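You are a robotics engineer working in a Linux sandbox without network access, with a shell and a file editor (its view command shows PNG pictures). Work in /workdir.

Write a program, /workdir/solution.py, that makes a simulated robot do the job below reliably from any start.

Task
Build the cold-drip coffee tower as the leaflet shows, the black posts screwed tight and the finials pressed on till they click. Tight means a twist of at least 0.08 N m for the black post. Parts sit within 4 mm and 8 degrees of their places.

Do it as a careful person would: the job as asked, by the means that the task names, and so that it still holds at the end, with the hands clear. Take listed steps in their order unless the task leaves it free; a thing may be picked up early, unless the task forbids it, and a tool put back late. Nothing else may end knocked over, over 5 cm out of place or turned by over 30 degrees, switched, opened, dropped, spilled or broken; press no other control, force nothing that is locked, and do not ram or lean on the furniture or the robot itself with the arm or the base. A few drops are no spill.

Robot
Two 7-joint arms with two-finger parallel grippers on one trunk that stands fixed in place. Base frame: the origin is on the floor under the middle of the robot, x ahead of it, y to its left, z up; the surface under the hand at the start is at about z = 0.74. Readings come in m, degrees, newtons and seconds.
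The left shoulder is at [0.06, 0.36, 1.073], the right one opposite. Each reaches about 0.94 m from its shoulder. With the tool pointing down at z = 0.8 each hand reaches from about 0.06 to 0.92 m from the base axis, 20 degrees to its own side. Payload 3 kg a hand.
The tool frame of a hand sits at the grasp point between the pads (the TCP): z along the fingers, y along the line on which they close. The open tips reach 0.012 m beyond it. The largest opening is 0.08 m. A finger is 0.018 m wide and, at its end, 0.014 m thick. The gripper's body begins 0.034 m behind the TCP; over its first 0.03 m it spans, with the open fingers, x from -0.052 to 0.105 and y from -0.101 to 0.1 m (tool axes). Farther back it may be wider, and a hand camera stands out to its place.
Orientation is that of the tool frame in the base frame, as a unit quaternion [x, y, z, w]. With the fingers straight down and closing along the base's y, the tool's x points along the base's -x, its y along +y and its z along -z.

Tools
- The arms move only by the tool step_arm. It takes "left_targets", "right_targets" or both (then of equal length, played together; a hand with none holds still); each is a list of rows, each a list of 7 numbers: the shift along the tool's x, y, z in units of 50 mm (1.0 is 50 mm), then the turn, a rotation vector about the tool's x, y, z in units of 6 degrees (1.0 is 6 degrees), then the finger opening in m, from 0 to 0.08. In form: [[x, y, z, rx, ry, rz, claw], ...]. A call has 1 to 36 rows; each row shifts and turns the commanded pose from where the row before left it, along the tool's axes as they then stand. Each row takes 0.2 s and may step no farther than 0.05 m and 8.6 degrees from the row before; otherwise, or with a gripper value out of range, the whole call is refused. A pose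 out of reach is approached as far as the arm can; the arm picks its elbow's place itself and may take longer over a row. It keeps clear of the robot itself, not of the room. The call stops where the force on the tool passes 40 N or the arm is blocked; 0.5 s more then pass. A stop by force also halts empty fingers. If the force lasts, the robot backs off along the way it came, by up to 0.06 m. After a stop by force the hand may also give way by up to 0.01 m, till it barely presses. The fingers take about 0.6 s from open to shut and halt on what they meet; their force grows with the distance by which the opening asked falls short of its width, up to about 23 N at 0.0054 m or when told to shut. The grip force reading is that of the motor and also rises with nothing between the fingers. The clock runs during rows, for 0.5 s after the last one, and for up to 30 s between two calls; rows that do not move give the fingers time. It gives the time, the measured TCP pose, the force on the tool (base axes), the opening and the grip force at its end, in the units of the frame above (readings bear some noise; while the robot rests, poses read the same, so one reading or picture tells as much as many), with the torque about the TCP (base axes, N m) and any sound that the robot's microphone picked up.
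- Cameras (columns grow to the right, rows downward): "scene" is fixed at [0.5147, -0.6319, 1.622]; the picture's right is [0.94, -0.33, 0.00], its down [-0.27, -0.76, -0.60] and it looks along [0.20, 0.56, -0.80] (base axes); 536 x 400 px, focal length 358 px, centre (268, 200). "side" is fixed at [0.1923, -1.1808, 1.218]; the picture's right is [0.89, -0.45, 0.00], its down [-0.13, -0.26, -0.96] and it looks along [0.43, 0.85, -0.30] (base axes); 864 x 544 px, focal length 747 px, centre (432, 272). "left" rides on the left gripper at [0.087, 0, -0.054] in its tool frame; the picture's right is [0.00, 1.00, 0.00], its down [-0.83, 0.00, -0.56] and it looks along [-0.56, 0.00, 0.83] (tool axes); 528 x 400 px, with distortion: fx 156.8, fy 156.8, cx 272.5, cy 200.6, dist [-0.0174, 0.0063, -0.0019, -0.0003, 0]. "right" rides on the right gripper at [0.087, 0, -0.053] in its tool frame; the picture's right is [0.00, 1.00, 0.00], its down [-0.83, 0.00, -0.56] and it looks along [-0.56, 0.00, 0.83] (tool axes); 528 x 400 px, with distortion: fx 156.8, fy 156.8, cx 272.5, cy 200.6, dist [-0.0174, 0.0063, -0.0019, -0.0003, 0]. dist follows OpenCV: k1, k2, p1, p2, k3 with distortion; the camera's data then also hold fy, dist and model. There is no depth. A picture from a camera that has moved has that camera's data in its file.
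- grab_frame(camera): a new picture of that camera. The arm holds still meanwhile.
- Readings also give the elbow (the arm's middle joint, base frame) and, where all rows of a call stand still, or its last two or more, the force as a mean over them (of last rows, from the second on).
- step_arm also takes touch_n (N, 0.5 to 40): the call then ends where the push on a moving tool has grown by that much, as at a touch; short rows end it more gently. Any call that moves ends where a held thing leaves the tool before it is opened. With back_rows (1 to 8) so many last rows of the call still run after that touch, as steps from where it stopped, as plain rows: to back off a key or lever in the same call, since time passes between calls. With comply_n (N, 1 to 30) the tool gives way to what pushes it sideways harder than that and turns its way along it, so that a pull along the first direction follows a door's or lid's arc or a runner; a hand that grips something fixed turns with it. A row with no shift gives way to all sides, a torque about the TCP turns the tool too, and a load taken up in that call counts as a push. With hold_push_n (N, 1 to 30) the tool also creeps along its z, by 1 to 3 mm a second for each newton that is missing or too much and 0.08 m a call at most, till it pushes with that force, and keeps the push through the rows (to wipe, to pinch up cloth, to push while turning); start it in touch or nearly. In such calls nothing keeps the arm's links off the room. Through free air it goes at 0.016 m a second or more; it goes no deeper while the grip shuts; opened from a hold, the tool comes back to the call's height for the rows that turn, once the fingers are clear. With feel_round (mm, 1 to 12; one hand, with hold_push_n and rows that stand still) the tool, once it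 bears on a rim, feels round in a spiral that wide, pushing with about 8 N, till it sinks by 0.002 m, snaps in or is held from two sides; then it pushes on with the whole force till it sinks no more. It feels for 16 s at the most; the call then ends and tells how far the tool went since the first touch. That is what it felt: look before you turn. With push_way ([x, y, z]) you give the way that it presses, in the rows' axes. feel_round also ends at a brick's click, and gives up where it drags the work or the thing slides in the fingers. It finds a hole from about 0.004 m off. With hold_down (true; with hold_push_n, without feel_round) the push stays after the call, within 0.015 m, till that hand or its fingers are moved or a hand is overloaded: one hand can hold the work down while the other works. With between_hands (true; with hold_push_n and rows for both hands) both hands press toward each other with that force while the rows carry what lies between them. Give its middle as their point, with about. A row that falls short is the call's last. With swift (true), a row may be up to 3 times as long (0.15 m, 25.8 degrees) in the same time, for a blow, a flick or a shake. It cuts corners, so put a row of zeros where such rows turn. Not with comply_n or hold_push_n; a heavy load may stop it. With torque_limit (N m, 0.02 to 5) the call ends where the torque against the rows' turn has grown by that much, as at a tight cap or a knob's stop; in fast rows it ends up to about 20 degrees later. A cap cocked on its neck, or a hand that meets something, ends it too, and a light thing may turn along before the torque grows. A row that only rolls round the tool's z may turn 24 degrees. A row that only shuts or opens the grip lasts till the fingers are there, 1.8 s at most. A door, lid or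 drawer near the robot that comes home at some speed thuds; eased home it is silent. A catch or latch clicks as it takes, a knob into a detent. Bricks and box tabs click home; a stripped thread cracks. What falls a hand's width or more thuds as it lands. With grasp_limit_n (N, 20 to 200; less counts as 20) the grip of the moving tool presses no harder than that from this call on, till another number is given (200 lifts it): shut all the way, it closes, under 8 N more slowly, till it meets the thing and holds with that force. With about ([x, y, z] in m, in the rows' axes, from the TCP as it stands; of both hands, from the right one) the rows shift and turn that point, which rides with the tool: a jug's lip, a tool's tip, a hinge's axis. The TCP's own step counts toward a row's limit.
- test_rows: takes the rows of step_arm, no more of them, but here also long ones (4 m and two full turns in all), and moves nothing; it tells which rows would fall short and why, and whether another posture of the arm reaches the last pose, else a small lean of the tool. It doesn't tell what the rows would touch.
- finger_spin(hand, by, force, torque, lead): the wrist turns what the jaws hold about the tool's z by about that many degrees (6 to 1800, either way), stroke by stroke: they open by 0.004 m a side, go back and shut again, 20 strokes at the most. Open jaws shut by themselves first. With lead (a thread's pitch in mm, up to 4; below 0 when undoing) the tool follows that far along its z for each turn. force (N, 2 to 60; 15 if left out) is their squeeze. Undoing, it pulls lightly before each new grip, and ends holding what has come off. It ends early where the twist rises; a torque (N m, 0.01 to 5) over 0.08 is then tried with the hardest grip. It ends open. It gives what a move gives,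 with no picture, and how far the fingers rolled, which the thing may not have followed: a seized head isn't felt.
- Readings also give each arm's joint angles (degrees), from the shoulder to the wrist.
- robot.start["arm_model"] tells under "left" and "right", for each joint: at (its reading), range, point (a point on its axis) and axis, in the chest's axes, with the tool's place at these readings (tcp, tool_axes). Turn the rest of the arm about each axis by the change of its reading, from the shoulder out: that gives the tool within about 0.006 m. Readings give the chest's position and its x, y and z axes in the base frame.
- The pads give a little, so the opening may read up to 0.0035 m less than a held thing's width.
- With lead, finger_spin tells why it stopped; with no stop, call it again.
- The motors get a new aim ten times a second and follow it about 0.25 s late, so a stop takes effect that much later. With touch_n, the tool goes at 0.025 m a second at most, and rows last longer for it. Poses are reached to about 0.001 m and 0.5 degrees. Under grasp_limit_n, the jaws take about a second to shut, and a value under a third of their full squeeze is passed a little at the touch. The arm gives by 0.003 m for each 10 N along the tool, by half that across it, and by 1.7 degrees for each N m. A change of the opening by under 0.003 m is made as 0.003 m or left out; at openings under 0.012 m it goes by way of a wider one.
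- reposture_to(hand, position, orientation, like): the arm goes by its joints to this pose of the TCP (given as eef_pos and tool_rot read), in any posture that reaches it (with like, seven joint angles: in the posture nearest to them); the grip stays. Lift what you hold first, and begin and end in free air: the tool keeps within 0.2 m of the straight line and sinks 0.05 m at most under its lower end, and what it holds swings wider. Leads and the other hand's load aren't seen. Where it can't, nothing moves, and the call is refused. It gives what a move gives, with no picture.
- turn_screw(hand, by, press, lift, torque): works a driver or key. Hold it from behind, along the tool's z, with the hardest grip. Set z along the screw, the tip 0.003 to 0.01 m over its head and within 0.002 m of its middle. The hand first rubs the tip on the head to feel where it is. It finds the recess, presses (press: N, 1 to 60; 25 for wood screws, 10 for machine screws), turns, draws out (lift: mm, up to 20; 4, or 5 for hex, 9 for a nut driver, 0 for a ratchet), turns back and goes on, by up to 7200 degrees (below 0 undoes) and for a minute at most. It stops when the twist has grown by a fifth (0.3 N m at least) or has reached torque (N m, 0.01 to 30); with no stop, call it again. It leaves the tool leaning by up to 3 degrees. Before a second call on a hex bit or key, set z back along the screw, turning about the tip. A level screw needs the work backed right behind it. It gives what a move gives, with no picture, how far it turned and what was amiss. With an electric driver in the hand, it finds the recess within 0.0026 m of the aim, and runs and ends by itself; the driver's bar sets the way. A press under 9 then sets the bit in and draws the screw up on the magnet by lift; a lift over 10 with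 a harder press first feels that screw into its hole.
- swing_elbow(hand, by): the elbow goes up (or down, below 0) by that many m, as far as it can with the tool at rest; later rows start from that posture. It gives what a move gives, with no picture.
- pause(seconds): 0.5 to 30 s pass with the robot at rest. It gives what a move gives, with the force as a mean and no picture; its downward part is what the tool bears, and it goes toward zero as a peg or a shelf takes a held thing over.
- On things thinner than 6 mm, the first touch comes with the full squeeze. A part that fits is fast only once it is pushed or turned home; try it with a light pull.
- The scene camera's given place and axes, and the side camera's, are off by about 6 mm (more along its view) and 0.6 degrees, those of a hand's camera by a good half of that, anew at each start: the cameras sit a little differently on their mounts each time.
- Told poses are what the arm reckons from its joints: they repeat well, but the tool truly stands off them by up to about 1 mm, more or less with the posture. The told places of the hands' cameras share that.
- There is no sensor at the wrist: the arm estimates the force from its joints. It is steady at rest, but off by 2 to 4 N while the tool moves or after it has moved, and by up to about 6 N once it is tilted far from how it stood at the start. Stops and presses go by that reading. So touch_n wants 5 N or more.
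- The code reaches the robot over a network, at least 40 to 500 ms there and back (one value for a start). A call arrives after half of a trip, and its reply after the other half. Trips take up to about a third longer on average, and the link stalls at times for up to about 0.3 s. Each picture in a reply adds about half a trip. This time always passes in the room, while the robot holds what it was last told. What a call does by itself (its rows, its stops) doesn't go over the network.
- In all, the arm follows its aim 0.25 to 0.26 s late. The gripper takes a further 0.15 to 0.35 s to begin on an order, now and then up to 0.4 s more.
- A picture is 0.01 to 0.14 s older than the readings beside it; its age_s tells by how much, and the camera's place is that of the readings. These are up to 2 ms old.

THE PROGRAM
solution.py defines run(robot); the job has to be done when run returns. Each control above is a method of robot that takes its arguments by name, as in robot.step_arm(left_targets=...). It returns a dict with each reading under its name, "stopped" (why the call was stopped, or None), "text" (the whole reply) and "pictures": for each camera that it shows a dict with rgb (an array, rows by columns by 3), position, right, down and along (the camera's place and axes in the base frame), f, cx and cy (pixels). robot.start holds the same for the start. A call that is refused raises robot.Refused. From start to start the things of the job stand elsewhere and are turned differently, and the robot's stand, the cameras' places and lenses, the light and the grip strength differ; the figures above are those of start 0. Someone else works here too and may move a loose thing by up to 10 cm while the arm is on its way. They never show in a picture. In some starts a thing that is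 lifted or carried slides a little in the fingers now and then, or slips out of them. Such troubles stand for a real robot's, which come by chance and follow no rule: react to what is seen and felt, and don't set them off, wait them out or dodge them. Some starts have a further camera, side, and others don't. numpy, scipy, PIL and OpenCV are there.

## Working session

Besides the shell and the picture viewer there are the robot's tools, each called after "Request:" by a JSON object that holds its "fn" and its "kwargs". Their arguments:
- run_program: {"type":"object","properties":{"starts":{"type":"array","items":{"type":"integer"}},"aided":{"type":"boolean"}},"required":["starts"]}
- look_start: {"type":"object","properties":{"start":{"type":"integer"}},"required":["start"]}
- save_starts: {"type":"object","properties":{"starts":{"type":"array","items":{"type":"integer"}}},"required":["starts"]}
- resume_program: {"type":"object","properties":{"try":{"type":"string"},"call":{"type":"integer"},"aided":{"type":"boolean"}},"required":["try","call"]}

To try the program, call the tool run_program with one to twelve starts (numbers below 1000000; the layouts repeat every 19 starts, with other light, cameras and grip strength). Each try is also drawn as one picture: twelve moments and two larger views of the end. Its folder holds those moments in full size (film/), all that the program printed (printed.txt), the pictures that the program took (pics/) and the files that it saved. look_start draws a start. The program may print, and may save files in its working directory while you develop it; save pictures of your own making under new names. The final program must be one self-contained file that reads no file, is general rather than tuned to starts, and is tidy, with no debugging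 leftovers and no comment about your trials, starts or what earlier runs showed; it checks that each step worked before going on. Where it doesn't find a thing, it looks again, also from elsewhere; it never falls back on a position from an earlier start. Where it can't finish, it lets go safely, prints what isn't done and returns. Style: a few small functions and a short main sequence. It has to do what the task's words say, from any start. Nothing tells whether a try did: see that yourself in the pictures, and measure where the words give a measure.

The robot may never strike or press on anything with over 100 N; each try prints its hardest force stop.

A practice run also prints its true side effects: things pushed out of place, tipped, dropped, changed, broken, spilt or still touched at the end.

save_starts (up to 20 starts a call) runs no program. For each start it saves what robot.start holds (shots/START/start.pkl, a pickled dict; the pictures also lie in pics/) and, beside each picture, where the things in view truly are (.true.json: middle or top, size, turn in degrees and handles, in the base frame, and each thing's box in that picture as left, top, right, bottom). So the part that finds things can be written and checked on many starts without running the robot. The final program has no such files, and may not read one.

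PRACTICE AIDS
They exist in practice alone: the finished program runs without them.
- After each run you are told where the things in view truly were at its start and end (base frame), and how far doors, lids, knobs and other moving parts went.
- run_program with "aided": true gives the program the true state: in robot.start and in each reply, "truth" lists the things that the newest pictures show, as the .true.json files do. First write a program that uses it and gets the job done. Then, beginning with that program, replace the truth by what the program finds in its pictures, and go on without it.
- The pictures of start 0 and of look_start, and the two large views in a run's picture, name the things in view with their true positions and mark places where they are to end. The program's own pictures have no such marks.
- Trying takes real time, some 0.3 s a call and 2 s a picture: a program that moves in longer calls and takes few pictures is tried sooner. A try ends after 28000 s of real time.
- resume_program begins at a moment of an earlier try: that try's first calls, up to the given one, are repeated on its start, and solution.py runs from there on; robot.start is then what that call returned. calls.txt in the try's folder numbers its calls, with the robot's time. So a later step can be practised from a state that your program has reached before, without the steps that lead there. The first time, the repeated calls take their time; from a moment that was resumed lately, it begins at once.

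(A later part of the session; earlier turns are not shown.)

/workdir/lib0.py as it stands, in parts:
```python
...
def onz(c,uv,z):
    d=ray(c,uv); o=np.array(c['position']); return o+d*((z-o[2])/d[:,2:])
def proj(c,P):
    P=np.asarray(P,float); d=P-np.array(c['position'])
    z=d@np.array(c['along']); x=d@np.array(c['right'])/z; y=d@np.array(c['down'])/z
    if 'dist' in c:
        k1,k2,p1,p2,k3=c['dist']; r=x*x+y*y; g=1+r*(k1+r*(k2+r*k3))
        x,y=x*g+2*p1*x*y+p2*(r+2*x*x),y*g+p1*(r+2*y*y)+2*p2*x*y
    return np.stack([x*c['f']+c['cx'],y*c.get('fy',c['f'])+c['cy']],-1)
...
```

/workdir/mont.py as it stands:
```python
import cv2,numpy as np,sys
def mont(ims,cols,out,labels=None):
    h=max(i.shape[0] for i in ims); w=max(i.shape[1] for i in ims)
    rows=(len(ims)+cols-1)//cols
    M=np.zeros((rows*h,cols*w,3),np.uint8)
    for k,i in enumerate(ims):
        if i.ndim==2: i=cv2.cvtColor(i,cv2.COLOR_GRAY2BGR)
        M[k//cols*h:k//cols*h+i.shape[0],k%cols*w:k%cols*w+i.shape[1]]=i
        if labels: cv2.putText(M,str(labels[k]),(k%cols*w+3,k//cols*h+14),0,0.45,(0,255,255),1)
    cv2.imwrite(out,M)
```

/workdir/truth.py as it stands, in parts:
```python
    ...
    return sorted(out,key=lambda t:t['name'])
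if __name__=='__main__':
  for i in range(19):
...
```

Request:
{"fn": "run_program", "kwargs": {"starts": [19,20,21,22,23,24,25,29,30,32], "aided": true}}

```text
start 19: the program ran to its end; ended at 170 s after 118 calls; force stops 0; side effects: none; picture: runs/008_start19/film.png
truly, at the start (base frame, m): tower base middle [0.745, -0.04, 0.756], turned -86.0 degrees; three-armed shelf middle [0.561, 0.148, 0.745], turned 175.0 degrees; three-armed shelf middle [0.799, 0.153, 0.745], turned 72.0 degrees; brass post middle [0.681, 0.351, 0.805], turned -118.0 degrees; brass post middle [0.734, 0.322, 0.805], turned -118.0 degrees; brass post middle [0.787, 0.294, 0.805], turned -118.0 degrees; small carafe middle [0.579, -0.055, 0.784], turned -22.0 degrees; grounds cup middle [0.855, -0.19, 0.77], turned 39.0 degrees; ceramic filter middle [0.691, -0.198, 0.765], turned 110.0 degrees; sprinkler plate middle [0.535, -0.217, 0.747], turned -167.0 degrees; water flask middle [0.787, -0.446, 0.788], turned 136.0 degrees; flask lid middle [0.565, -0.401, 0.748], turned -80.0 degrees; drip needle middle [0.718, -0.327, 0.813], turned -82.0 degrees; black post middle [0.705, 0.397, 0.816], turned -118.0 degrees; brass finial middle [0.783, -0.221, 0.75], turned 131.0 degrees; black post middle [0.758, 0.368, 0.816], turned -118.0 degrees
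truly, at the end (base frame, m): tower base middle [0.745, -0.04, 0.756], turned -86.0 degrees; three-armed shelf middle [0.561, 0.148, 0.745], turned 175.0 degrees; three-armed shelf middle [0.799, 0.153, 0.745], turned 72.0 degrees; brass post middle [0.681, 0.351, 0.805], turned -118.0 degrees; brass post middle [0.734, 0.322, 0.805], turned -118.0 degrees; brass post middle [0.787, 0.294, 0.805], turned -118.0 degrees; small carafe middle [0.579, -0.055, 0.784], turned -22.0 degrees; grounds cup middle [0.855, -0.19, 0.77], turned 39.0 degrees; ceramic filter middle [0.691, -0.198, 0.765], turned 110.0 degrees; sprinkler plate middle [0.535, -0.217, 0.747], turned -167.0 degrees; water flask middle [0.787, -0.446, 0.788], turned 136.0 degrees; flask lid middle [0.565, -0.401, 0.748], turned -80.0 degrees; drip needle middle [0.718, -0.327, 0.813], turned -82.0 degrees; black post middle [0.705, 0.397, 0.816], turned -118.0 degrees; brass finial middle [0.783, -0.221, 0.75], turned 131.0 degrees; black post middle [0.758, 0.368, 0.816], turned -118.0 degrees

start 20: the program ran to its end; ended at 190 s after 118 calls; force stops 0; side effects: none; picture: runs/008_start20/film.png
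truly, at the start (base frame, m): tower base middle [0.759, -0.125, 0.756], turned 29.0 degrees; three-armed shelf middle [0.644, 0.113, 0.745], turned 74.0 degrees; three-armed shelf middle [0.828, 0.079, 0.745], turned 86.0 degrees; brass post middle [0.766, 0.256, 0.805], turned -99.0 degrees; brass post middle [0.825, 0.247, 0.805], turned -99.0 degrees; brass post middle [0.884, 0.237, 0.805], turned -99.0 degrees; small carafe middle [0.579, -0.077, 0.784], turned 75.0 degrees; grounds cup middle [0.674, -0.458, 0.77], turned -27.0 degrees; ceramic filter middle [0.553, -0.285, 0.765], turned -123.0 degrees; sprinkler plate middle [0.892, -0.487, 0.747], turned -96.0 degrees; water flask middle [0.843, -0.312, 0.788], turned 149.0 degrees; flask lid middle [0.564, -0.389, 0.748], turned 28.0 degrees; drip needle middle [0.695, -0.342, 0.813], turned -84.0 degrees; black post middle [0.773, 0.307, 0.816], turned -99.0 degrees; brass finial middle [0.733, -0.278, 0.75], turned -83.0 degrees; black post middle [0.833, 0.298, 0.816], turned -99.0 degrees
truly, at the end (base frame, m): tower base middle [0.759, -0.125, 0.756], turned 29.0 degrees; three-armed shelf middle [0.644, 0.113, 0.745], turned 74.0 degrees; three-armed shelf middle [0.828, 0.079, 0.745], turned 86.0 degrees; brass post middle [0.766, 0.256, 0.805], turned -99.0 degrees; brass post middle [0.825, 0.247, 0.805], turned -99.0 degrees; brass post middle [0.884, 0.237, 0.805], turned -99.0 degrees; small carafe middle [0.579, -0.077, 0.784], turned 75.0 degrees; grounds cup middle [0.674, -0.458, 0.77], turned -27.0 degrees; ceramic filter middle [0.553, -0.285, 0.765], turned -123.0 degrees; sprinkler plate middle [0.892, -0.487, 0.747], turned -96.0 degrees; water flask middle [0.843, -0.312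, 0.788], turned 149.0 degrees; flask lid middle [0.564, -0.389, 0.748], turned 28.0 degrees; drip needle middle [0.695, -0.342, 0.813], turned -84.0 degrees; black post middle [0.773, 0.307, 0.816], turned -99.0 degrees; brass finial middle [0.733, -0.278, 0.75], turned -83.0 degrees; black post middle [0.833, 0.298, 0.816], turned -99.0 degrees

start 21: the program ran to its end; ended at 145 s after 112 calls; force stops 0; side effects: none; picture: runs/008_start21/film.png
truly, at the start (base frame, m): tower base middle [0.681, -0.029, 0.756], turned 7.0 degrees; three-armed shelf middle [0.622, 0.247, 0.745], turned 5.0 degrees; three-armed shelf middle [0.854, 0.198, 0.745], turned -155.0 degrees; brass post middle [0.597, 0.356, 0.805], turned -69.0 degrees; brass post middle [0.653, 0.377, 0.805], turned -69.0 degrees; brass post middle [0.71, 0.398, 0.805], turned -69.0 degrees; small carafe middle [0.877, -0.122, 0.784], turned -141.0 degrees; grounds cup middle [0.887, -0.399, 0.77], turned 128.0 degrees; ceramic filter middle [0.581, 0.129, 0.765], turned -19.0 degrees; sprinkler plate middle [0.718, -0.197, 0.747], turned 131.0 degrees; water flask middle [0.598, -0.393, 0.788], turned -179.0 degrees; flask lid middle [0.889, -0.287, 0.748], turned -73.0 degrees; drip needle middle [0.757, -0.297, 0.813], turned -122.0 degrees; black post middle [0.579, 0.405, 0.816], turned -69.0 degrees; brass finial middle [0.656, -0.282, 0.75], turned -140.0 degrees; black post middle [0.635, 0.426, 0.816], turned -69.0 degrees
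truly, at the end (base frame, m): tower base middle [0.681, -0.029, 0.756], turned 7.0 degrees; three-armed shelf middle [0.622, 0.247, 0.745], turned 5.0 degrees; three-armed shelf middle [0.854, 0.198, 0.745], turned -155.0 degrees; brass post middle [0.597, 0.356, 0.805], turned -69.0 degrees; brass post middle [0.653, 0.377, 0.805], turned -69.0 degrees; brass post middle [0.71, 0.398, 0.805], turned -69.0 degrees; small carafe middle [0.877, -0.122, 0.784], turned -141.0 degrees; grounds cup middle [0.887, -0.399, 0.77], turned 128.0 degrees; ceramic filter middle [0.581, 0.129, 0.765], turned -19.0 degrees; sprinkler plate middle [0.718, -0.197, 0.747], turned 131.0 degrees; water flask middle [0.598, -0.393, 0.788], turned -179.0 degrees; flask lid middle [0.889, -0.287, 0.748], turned -73.0 degrees; drip needle middle [0.757, -0.297, 0.813], turned -122.0 degrees; black post middle [0.579, 0.405, 0.816], turned -69.0 degrees; brass finial middle [0.656, -0.282, 0.75], turned -140.0 degrees; black post middle [0.635, 0.426, 0.816], turned -69.0 degrees

start 22: the program ran to its end; ended at 178 s after 118 calls; force stops 0; side effects: none; picture: runs/008_start22/film.png
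truly, at the start (base frame, m): tower base middle [0.717, 0.055, 0.756], turned 170.0 degrees; three-armed shelf middle [0.523, 0.068, 0.745], turned 96.0 degrees; three-armed shelf middle [0.59, 0.255, 0.745], turned -107.0 degrees; brass post middle [0.665, 0.386, 0.805], turned -64.0 degrees; brass post middle [0.719, 0.413, 0.805], turned -64.0 degrees; brass post middle [0.773, 0.439, 0.805], turned -64.0 degrees; small carafe middle [0.823, -0.281, 0.784], turned -131.0 degrees; grounds cup middle [0.511, -0.344, 0.77], turned 122.0 degrees; ceramic filter middle [0.516, -0.176, 0.765], turned -87.0 degrees; sprinkler plate middle [0.738, -0.123, 0.747], turned -168.0 degrees; water flask middle [0.769, -0.426, 0.788], turned 147.0 degrees; flask lid middle [0.633, -0.353, 0.748], turned 120.0 degrees; drip needle middle [0.66, -0.233, 0.813], turned -86.0 degrees; black post middle [0.642, 0.433, 0.816], turned -64.0 degrees; brass finial middle [0.547, -0.272, 0.75], turned -154.0 degrees; black post middle [0.696, 0.459, 0.816], turned -64.0 degrees
truly, at the end (base frame, m): tower base middle [0.717, 0.055, 0.756], turned 170.0 degrees; three-armed shelf middle [0.523, 0.068, 0.745], turned 96.0 degrees; three-armed shelf middle [0.59, 0.255, 0.745], turned -107.0 degrees; brass post middle [0.665, 0.386, 0.805], turned -64.0 degrees; brass post middle [0.719, 0.413, 0.805], turned -64.0 degrees; brass post middle [0.773, 0.439, 0.805], turned -64.0 degrees; small carafe middle [0.823, -0.281, 0.784], turned -131.0 degrees; grounds cup middle [0.511, -0.344, 0.77], turned 122.0 degrees; ceramic filter middle [0.516, -0.176, 0.765], turned -87.0 degrees; sprinkler plate middle [0.738, -0.123, 0.747], turned -168.0 degrees; water flask middle [0.769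, -0.426, 0.788], turned 147.0 degrees; flask lid middle [0.633, -0.353, 0.748], turned 120.0 degrees; drip needle middle [0.66, -0.233, 0.813], turned -86.0 degrees; black post middle [0.642, 0.433, 0.816], turned -64.0 degrees; brass finial middle [0.547, -0.272, 0.75], turned -154.0 degrees; black post middle [0.696, 0.459, 0.816], turned -64.0 degrees

start 23: the program ran to its end; ended at 143 s after 118 calls; force stops 0; side effects: none; picture: runs/008_start23/film.png
truly, at the start (base frame, m): tower base middle [0.729, -0.042, 0.756], turned -102.0 degrees; three-armed shelf middle [0.521, -0.008, 0.745], turned -164.0 degrees; three-armed shelf middle [0.739, 0.161, 0.745], turned 65.0 degrees; brass post middle [0.566, 0.305, 0.805], turned -62.0 degrees; brass post middle [0.619, 0.333, 0.805], turned -62.0 degrees; brass post middle [0.672, 0.362, 0.805], turned -62.0 degrees; small carafe middle [0.799, -0.205, 0.784], turned -167.0 degrees; grounds cup middle [0.804, -0.371, 0.77], turned -47.0 degrees; ceramic filter middle [0.504, -0.159, 0.765], turned 90.0 degrees; sprinkler plate middle [0.466, -0.415, 0.747], turned 35.0 degrees; water flask middle [0.603, -0.2, 0.788], turned 94.0 degrees; flask lid middle [0.623, -0.398, 0.748], turned 95.0 degrees; drip needle middle [0.667, -0.309, 0.813], turned -79.0 degrees; black post middle [0.542, 0.351, 0.816], turned -62.0 degrees; brass finial middle [0.494, -0.276, 0.75], turned -97.0 degrees; black post middle [0.595, 0.379, 0.816], turned -62.0 degrees
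truly, at the end (base frame, m): tower base middle [0.729, -0.042, 0.756], turned -102.0 degrees; three-armed shelf middle [0.521, -0.008, 0.745], turned -164.0 degrees; three-armed shelf middle [0.739, 0.161, 0.745], turned 65.0 degrees; brass post middle [0.566, 0.305, 0.805], turned -62.0 degrees; brass post middle [0.619, 0.333, 0.805], turned -62.0 degrees; brass post middle [0.672, 0.362, 0.805], turned -62.0 degrees; small carafe middle [0.703, -0.227, 0.784], turned -166.0 degrees; grounds cup middle [0.804, -0.371, 0.77], turned -47.0 degrees; ceramic filter middle [0.504, -0.159, 0.765], turned 90.0 degrees; sprinkler plate middle [0.466, -0.415, 0.747], turned 35.0 degrees; water flask middle [0.603, -0.2, 0.788], turned 94.0 degrees; flask lid middle [0.623, -0.398, 0.748], turned 95.0 degrees; drip needle middle [0.667, -0.309, 0.813], turned -79.0 degrees; black post middle [0.542, 0.351, 0.816], turned -62.0 degrees; brass finial middle [0.494, -0.276, 0.75], turned -97.0 degrees; black post middle [0.595, 0.379, 0.816], turned -62.0 degrees

start 24: the program ran to its end; ended at 142 s after 118 calls; force stops 0; side effects: none; picture: runs/008_start24/film.png
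truly, at the start (base frame, m): tower base middle [0.681, -0.071, 0.756], turned -91.0 degrees; three-armed shelf middle [0.467, 0.164, 0.745], turned 75.0 degrees; three-armed shelf middle [0.751, 0.109, 0.745], turned -95.0 degrees; brass post middle [0.635, 0.232, 0.805], turned -63.0 degrees; brass post middle [0.688, 0.259, 0.805], turned -63.0 degrees; brass post middle [0.742, 0.286, 0.805], turned -63.0 degrees; small carafe middle [0.787, -0.247, 0.784], turned 6.0 degrees; grounds cup middle [0.484, -0.5, 0.77], turned -88.0 degrees; ceramic filter middle [0.502, -0.013, 0.765], turned -50.0 degrees; sprinkler plate middle [0.542, -0.201, 0.747], turned 86.0 degrees; water flask middle [0.713, -0.614, 0.788], turned -175.0 degrees; flask lid middle [0.894, -0.42, 0.748], turned -16.0 degrees; drip needle middle [0.675, -0.355, 0.813], turned -106.0 degrees; black post middle [0.611, 0.278, 0.816], turned -63.0 degrees; brass finial middle [0.441, -0.206, 0.75], turned -102.0 degrees; black post middle [0.665, 0.305, 0.816], turned -63.0 degrees
truly, at the end (base frame, m): tower base middle [0.681, -0.071, 0.756], turned -91.0 degrees; three-armed shelf middle [0.467, 0.164, 0.745], turned 75.0 degrees; three-armed shelf middle [0.751, 0.109, 0.745], turned -95.0 degrees; brass post middle [0.635, 0.232, 0.805], turned -63.0 degrees; brass post middle [0.688, 0.259, 0.805], turned -63.0 degrees; brass post middle [0.742, 0.286, 0.805], turned -63.0 degrees; small carafe middle [0.799, -0.173, 0.784], turned 7.0 degrees; grounds cup middle [0.484, -0.5, 0.77], turned -88.0 degrees; ceramic filter middle [0.502, -0.013, 0.765], turned -50.0 degrees; sprinkler plate middle [0.542, -0.201, 0.747], turned 86.0 degrees; water flask middle [0.713, -0.614, 0.788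], turned -175.0 degrees; flask lid middle [0.894, -0.42, 0.748], turned -16.0 degrees; drip needle middle [0.675, -0.355, 0.813], turned -106.0 degrees; black post middle [0.611, 0.278, 0.816], turned -63.0 degrees; brass finial middle [0.441, -0.206, 0.75], turned -102.0 degrees; black post middle [0.665, 0.305, 0.816], turned -63.0 degrees

start 25: the program ran to its end; ended at 175 s after 118 calls; force stops 0; side effects: none; picture: runs/008_start25/film.png
truly, at the start (base frame, m): tower base middle [0.786, -0.08, 0.756], turned -92.0 degrees; three-armed shelf middle [0.638, 0.122, 0.745], turned 89.0 degrees; three-armed shelf middle [0.824, 0.108, 0.745], turned -101.0 degrees; brass post middle [0.633, 0.234, 0.805], turned -76.0 degrees; brass post middle [0.692, 0.248, 0.805], turned -76.0 degrees; brass post middle [0.75, 0.263, 0.805], turned -76.0 degrees; small carafe middle [0.889, -0.294, 0.784], turned -150.0 degrees; grounds cup middle [0.568, -0.416, 0.77], turned -67.0 degrees; ceramic filter middle [0.644, -0.22, 0.765], turned 0.0 degrees; sprinkler plate middle [0.582, -0.085, 0.747], turned 49.0 degrees; water flask middle [0.808, -0.421, 0.788], turned 5.0 degrees; flask lid middle [0.694, -0.576, 0.748], turned 57.0 degrees; drip needle middle [0.652, -0.34, 0.813], turned -80.0 degrees; black post middle [0.621, 0.284, 0.816], turned -76.0 degrees; brass finial middle [0.696, -0.213, 0.75], turned 138.0 degrees; black post middle [0.679, 0.299, 0.816], turned -76.0 degrees
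truly, at the end (base frame, m): tower base middle [0.786, -0.08, 0.756], turned -92.0 degrees; three-armed shelf middle [0.638, 0.122, 0.745], turned 89.0 degrees; three-armed shelf middle [0.824, 0.108, 0.745], turned -101.0 degrees; brass post middle [0.633, 0.234, 0.805], turned -76.0 degrees; brass post middle [0.692, 0.248, 0.805], turned -76.0 degrees; brass post middle [0.75, 0.263, 0.805], turned -76.0 degrees; small carafe middle [0.921, -0.345, 0.784], turned -152.0 degrees; grounds cup middle [0.568, -0.416, 0.77], turned -67.0 degrees; ceramic filter middle [0.644, -0.22, 0.765], turned 0.0 degrees; sprinkler plate middle [0.582, -0.085, 0.747], turned 49.0 degrees; water flask middle [0.808, -0.421, 0.788], turned 5.0 degrees; flask lid middle [0.694, -0.576, 0.748], turned 57.0 degrees; drip needle middle [0.652, -0.34, 0.813], turned -80.0 degrees; black post middle [0.621, 0.284, 0.816], turned -76.0 degrees; brass finial middle [0.696, -0.213, 0.75], turned 138.0 degrees; black post middle [0.679, 0.299, 0.816], turned -76.0 degrees

start 29: the program ran to its end; ended at 172 s after 118 calls; force stops 0; side effects: none; picture: runs/008_start29/film.png
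truly, at the start (base frame, m): tower base middle [0.75, -0.047, 0.756], turned -85.0 degrees; three-armed shelf middle [0.654, 0.177, 0.745], turned 111.0 degrees; three-armed shelf middle [0.833, 0.164, 0.745], turned -15.0 degrees; brass post middle [0.669, 0.312, 0.805], turned -58.0 degrees; brass post middle [0.72, 0.344, 0.805], turned -58.0 degrees; brass post middle [0.77, 0.376, 0.805], turned -58.0 degrees; small carafe middle [0.589, -0.099, 0.784], turned 112.0 degrees; grounds cup middle [0.906, -0.375, 0.77], turned -132.0 degrees; ceramic filter middle [0.891, -0.034, 0.765], turned 138.0 degrees; sprinkler plate middle [0.859, -0.254, 0.747], turned -120.0 degrees; water flask middle [0.748, -0.546, 0.788], turned 168.0 degrees; flask lid middle [0.644, -0.307, 0.748], turned 180.0 degrees; drip needle middle [0.637, -0.199, 0.813], turned -109.0 degrees; black post middle [0.641, 0.356, 0.816], turned -58.0 degrees; brass finial middle [0.681, -0.431, 0.75], turned 86.0 degrees; black post middle [0.692, 0.388, 0.816], turned -58.0 degrees
truly, at the end (base frame, m): tower base middle [0.75, -0.047, 0.756], turned -85.0 degrees; three-armed shelf middle [0.654, 0.177, 0.745], turned 111.0 degrees; three-armed shelf middle [0.833, 0.164, 0.745], turned -15.0 degrees; brass post middle [0.669, 0.312, 0.805], turned -58.0 degrees; brass post middle [0.72, 0.344, 0.805], turned -58.0 degrees; brass post middle [0.77, 0.376, 0.805], turned -58.0 degrees; small carafe middle [0.589, -0.099, 0.784], turned 112.0 degrees; grounds cup middle [0.906, -0.375, 0.77], turned -132.0 degrees; ceramic filter middle [0.891, -0.034, 0.765], turned 138.0 degrees; sprinkler plate middle [0.859, -0.254, 0.747], turned -120.0 degrees; water flask middle [0.748, -0.546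, 0.788], turned 168.0 degrees; flask lid middle [0.644, -0.307, 0.748], turned 180.0 degrees; drip needle middle [0.637, -0.199, 0.813], turned -109.0 degrees; black post middle [0.641, 0.356, 0.816], turned -58.0 degrees; brass finial middle [0.681, -0.431, 0.75], turned 86.0 degrees; black post middle [0.692, 0.388, 0.816], turned -58.0 degrees

start 30: the program ran to its end; ended at 168 s after 118 calls; force stops 0; side effects: none; picture: runs/008_start30/film.png
truly, at the start (base frame, m): tower base middle [0.775, -0.2, 0.756], turned 152.0 degrees; three-armed shelf middle [0.575, 0.075, 0.745], turned -100.0 degrees; three-armed shelf middle [0.787, 0.069, 0.745], turned -124.0 degrees; brass post middle [0.662, 0.205, 0.805], turned -78.0 degrees; brass post middle [0.721, 0.217, 0.805], turned -78.0 degrees; brass post middle [0.78, 0.23, 0.805], turned -78.0 degrees; small carafe middle [0.908, -0.421, 0.784], turned -157.0 degrees; grounds cup middle [0.59, -0.16, 0.77], turned -98.0 degrees; ceramic filter middle [0.618, -0.275, 0.765], turned -97.0 degrees; sprinkler plate middle [0.542, -0.297, 0.747], turned 3.0 degrees; water flask middle [0.887, -0.593, 0.788], turned 122.0 degrees; flask lid middle [0.556, -0.456, 0.748], turned 32.0 degrees; drip needle middle [0.794, -0.399, 0.813], turned -109.0 degrees; black post middle [0.652, 0.256, 0.816], turned -78.0 degrees; brass finial middle [0.616, -0.067, 0.75], turned -98.0 degrees; black post middle [0.711, 0.268, 0.816], turned -78.0 degrees
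truly, at the end (base frame, m): tower base middle [0.775, -0.2, 0.756], turned 152.0 degrees; three-armed shelf middle [0.575, 0.075, 0.745], turned -100.0 degrees; three-armed shelf middle [0.787, 0.069, 0.745], turned -124.0 degrees; brass post middle [0.662, 0.205, 0.805], turned -78.0 degrees; brass post middle [0.721, 0.217, 0.805], turned -78.0 degrees; brass post middle [0.78, 0.23, 0.805], turned -78.0 degrees; small carafe middle [0.908, -0.421, 0.784], turned -157.0 degrees; grounds cup middle [0.59, -0.16, 0.77], turned -98.0 degrees; ceramic filter middle [0.618, -0.275, 0.765], turned -97.0 degrees; sprinkler plate middle [0.542, -0.297, 0.747], turned 3.0 degrees; water flask middle [0.887, -0.593, 0.788], turned 122.0 degrees; flask lid middle [0.556, -0.456, 0.748], turned 32.0 degrees; drip needle middle [0.794, -0.399, 0.813], turned -109.0 degrees; black post middle [0.652, 0.256, 0.816], turned -78.0 degrees; brass finial middle [0.616, -0.067, 0.75], turned -98.0 degrees; black post middle [0.711, 0.268, 0.816], turned -78.0 degrees

start 32: the program ran to its end; ended at 138 s after 112 calls; force stops 0; side effects: none; picture: runs/008_start32/film.png
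truly, at the start (base frame, m): tower base middle [0.68, 0.002, 0.756], turned -100.0 degrees; three-armed shelf middle [0.442, 0.109, 0.745], turned 74.0 degrees; three-armed shelf middle [0.739, 0.223, 0.745], turned 131.0 degrees; brass post middle [0.516, 0.407, 0.805], turned -108.0 degrees; brass post middle [0.573, 0.388, 0.805], turned -108.0 degrees; brass post middle [0.63, 0.369, 0.805], turned -108.0 degrees; small carafe middle [0.67, -0.17, 0.784], turned -101.0 degrees; grounds cup middle [0.5, -0.412, 0.77], turned -77.0 degrees; ceramic filter middle [0.509, -0.073, 0.765], turned -44.0 degrees; sprinkler plate middle [0.81, -0.315, 0.747], turned -179.0 degrees; water flask middle [0.518, -0.299, 0.788], turned 163.0 degrees; flask lid middle [0.715, -0.359, 0.748], turned 86.0 degrees; drip needle middle [0.519, -0.183, 0.813], turned -71.0 degrees; black post middle [0.533, 0.456, 0.816], turned -108.0 degrees; brass finial middle [0.604, 0.169, 0.75], turned 20.0 degrees; black post middle [0.59, 0.437, 0.816], turned -108.0 degrees
truly, at the end (base frame, m): tower base middle [0.68, 0.002, 0.756], turned -100.0 degrees; three-armed shelf middle [0.442, 0.109, 0.745], turned 74.0 degrees; three-armed shelf middle [0.739, 0.223, 0.745], turned 131.0 degrees; brass post middle [0.516, 0.407, 0.805], turned -108.0 degrees; brass post middle [0.573, 0.388, 0.805], turned -108.0 degrees; brass post middle [0.63, 0.369, 0.805], turned -108.0 degrees; small carafe middle [0.67, -0.17, 0.784], turned -101.0 degrees; grounds cup middle [0.5, -0.412, 0.77], turned -77.0 degrees; ceramic filter middle [0.509, -0.073, 0.765], turned -44.0 degrees; sprinkler plate middle [0.81, -0.315, 0.747], turned -179.0 degrees; water flask middle [0.518, -0.299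, 0.788], turned 163.0 degrees; flask lid middle [0.715, -0.359, 0.748], turned 86.0 degrees; drip needle middle [0.519, -0.183, 0.813], turned -71.0 degrees; black post middle [0.533, 0.456, 0.816], turned -108.0 degrees; brass finial middle [0.604, 0.169, 0.75], turned 20.0 degrees; black post middle [0.59, 0.437, 0.816], turned -108.0 degrees
```

```bash
cd /workdir; for R in $(ls -d runs/008*); do echo $R $(cat $R/log.txt); done; df -h . | tail -1
```

```text
runs/008_start19 232.11873531341553
runs/008_start20 245.6756489276886
runs/008_start21 201.26824498176575
runs/008_start22 245.9666509628296
runs/008_start23 214.9524393081665
runs/008_start24 215.5305426120758
runs/008_start25 234.37957501411438
runs/008_start29 231.02554035186768
runs/008_start30 231.6778666973114
runs/008_start32 205.80560111999512
/dev/vda        252G  2.0G   80G   3% /
```

```bash
cd /workdir; python3 -c "
import pickle,cv2,glob
from mont import *
p,T=pickle.load(open('runs/008_start23/d1.pkl','rb'))
ks=['sR0','sR3','sR4','sR1','sR2','sR5','sL3','sL0','sL1']
ims=[p[k]['rgb'][:320,:,::-1] for k in ks]
for s in (19,20,30):
    p,T=pickle.load(open(f'runs/008_start{s}/d1.pkl','rb')); ims.append(p['sR2']['rgb'][:320,:,::-1]); ks.append(s)
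mont(ims,3,'pics/m1.png',ks)
"
```

```text
(no output)
```

View /workdir/pics/m1.png

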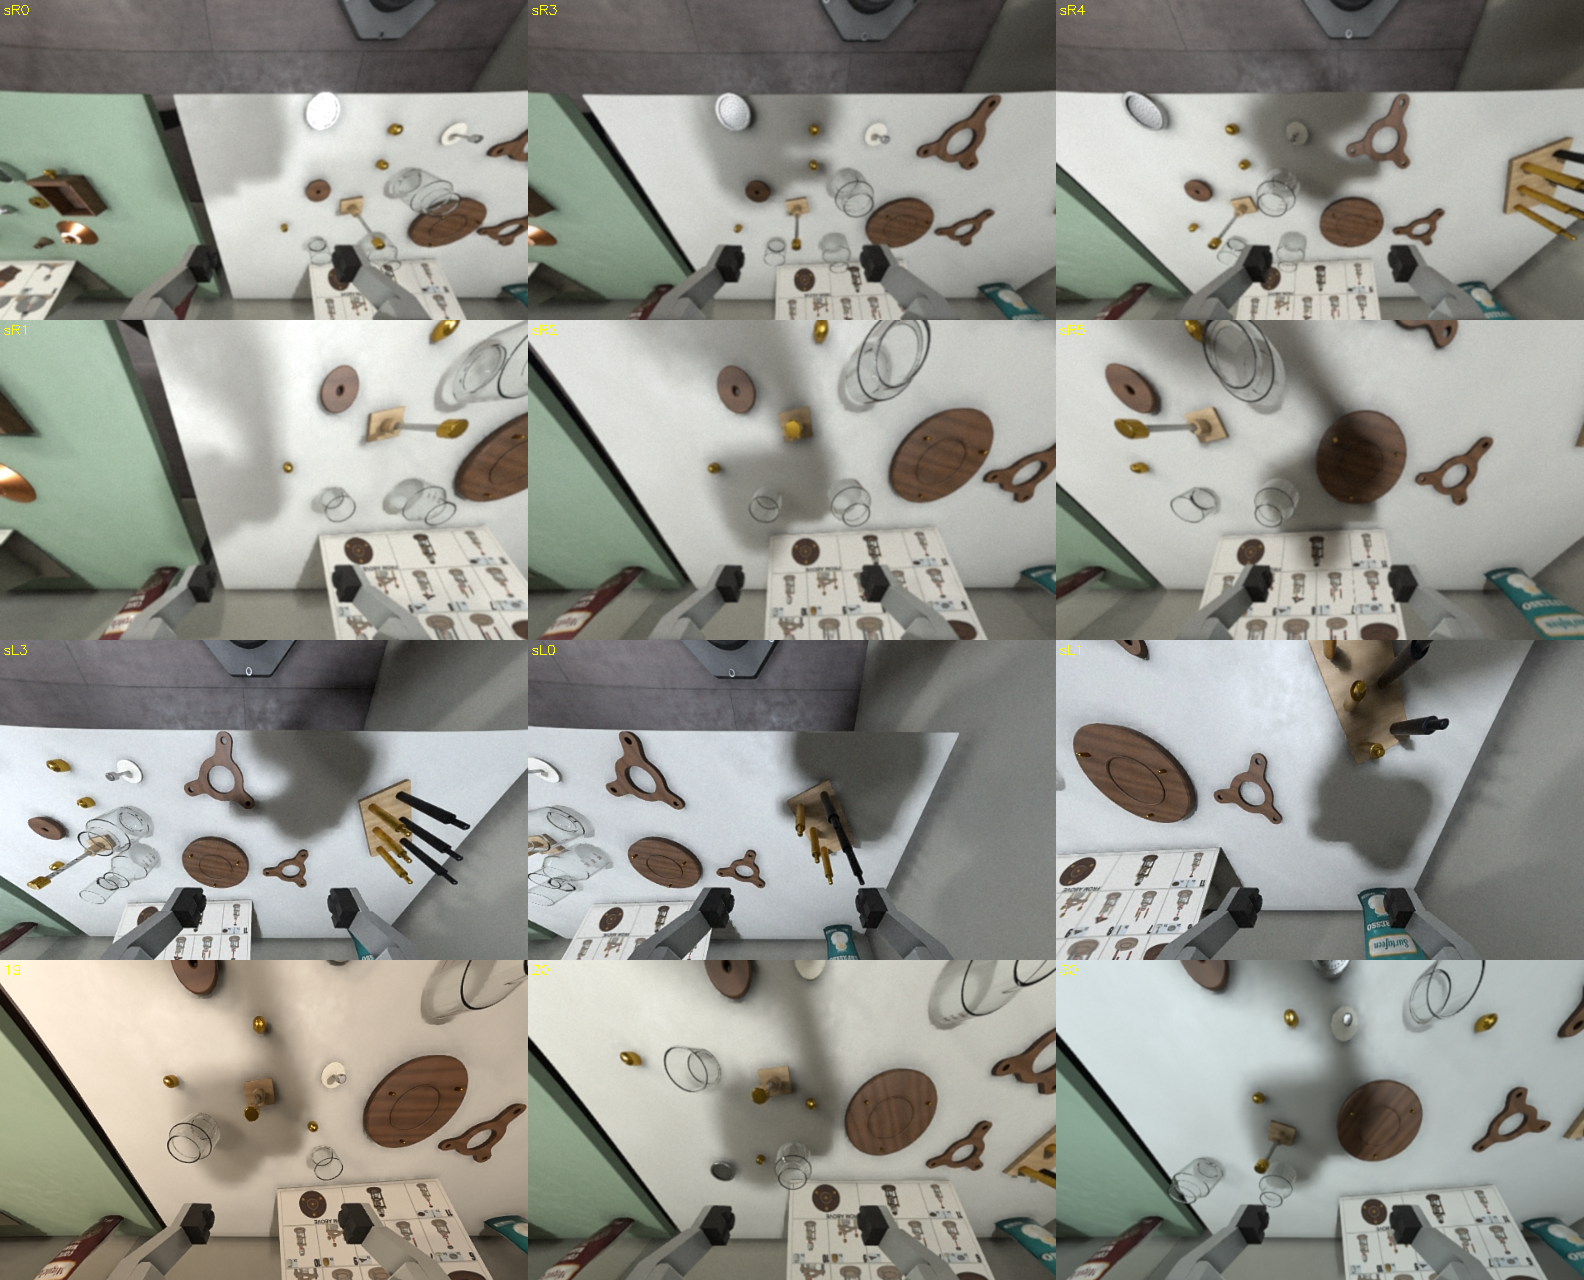

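```bash
cd /workdir; cat > mos.py <<'E'
from lib0 import *
from mont import *
import warnings; warnings.simplefilter('ignore')
def load(s): return pickle.load(open(f'runs/008_start{s}/d1.pkl','rb'))
STARTS=(19,20,21,22,23,24,25,29,30,32)
def mosaic(p,z=0.74,g=0.0025):
    X,Y=np.meshgrid(np.arange(0.3,1.25,g),np.arange(0.75,-0.95,-g))
    P=np.stack([X,Y,0*X+z],-1); L=[]
    for k,c in p.items():
        if k[:2] not in('sR','sL'): continue
        uv=proj(c,P).astype(np.float32); ok=((P-c['position'])@c['along']>0.1)&(uv[...,0]>0)&(uv[...,0]<527)&(uv[...,1]>0)&(uv[...,1]<245)
        im=cv2.remap(c['rgb'][...,::-1].astype(np.float32),uv[...,0],uv[...,1],1); im[~ok]=np.nan; L.append(im)
    return np.nan_to_num(np.nanmedian(L,0)).astype(np.uint8)
if __name__=='__main__':
    ims=[]
    for s in STARTS:
        p,T=load(s); m=mosaic(p)
        for x in np.arange(0.4,1.25,0.1): cv2.line(m,(int((x-.3)/.0025),0),(int((x-.3)/.0025),8),(0,255,255)); cv2.putText(m,'%.1f'%x,(int((x-.3)/.0025)-9,30),0,0.35,(0,255,255))
        for y in np.arange(-.9,.7,0.1): cv2.putText(m,'%.1f'%y,(0,int((.75-y)/.0025)+3),0,0.35,(0,255,255))
        ims.append(m)
    mont(ims,5,'pics/m1.png',STARTS)
E
python3 mos.py
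```

```text
(no output)
```

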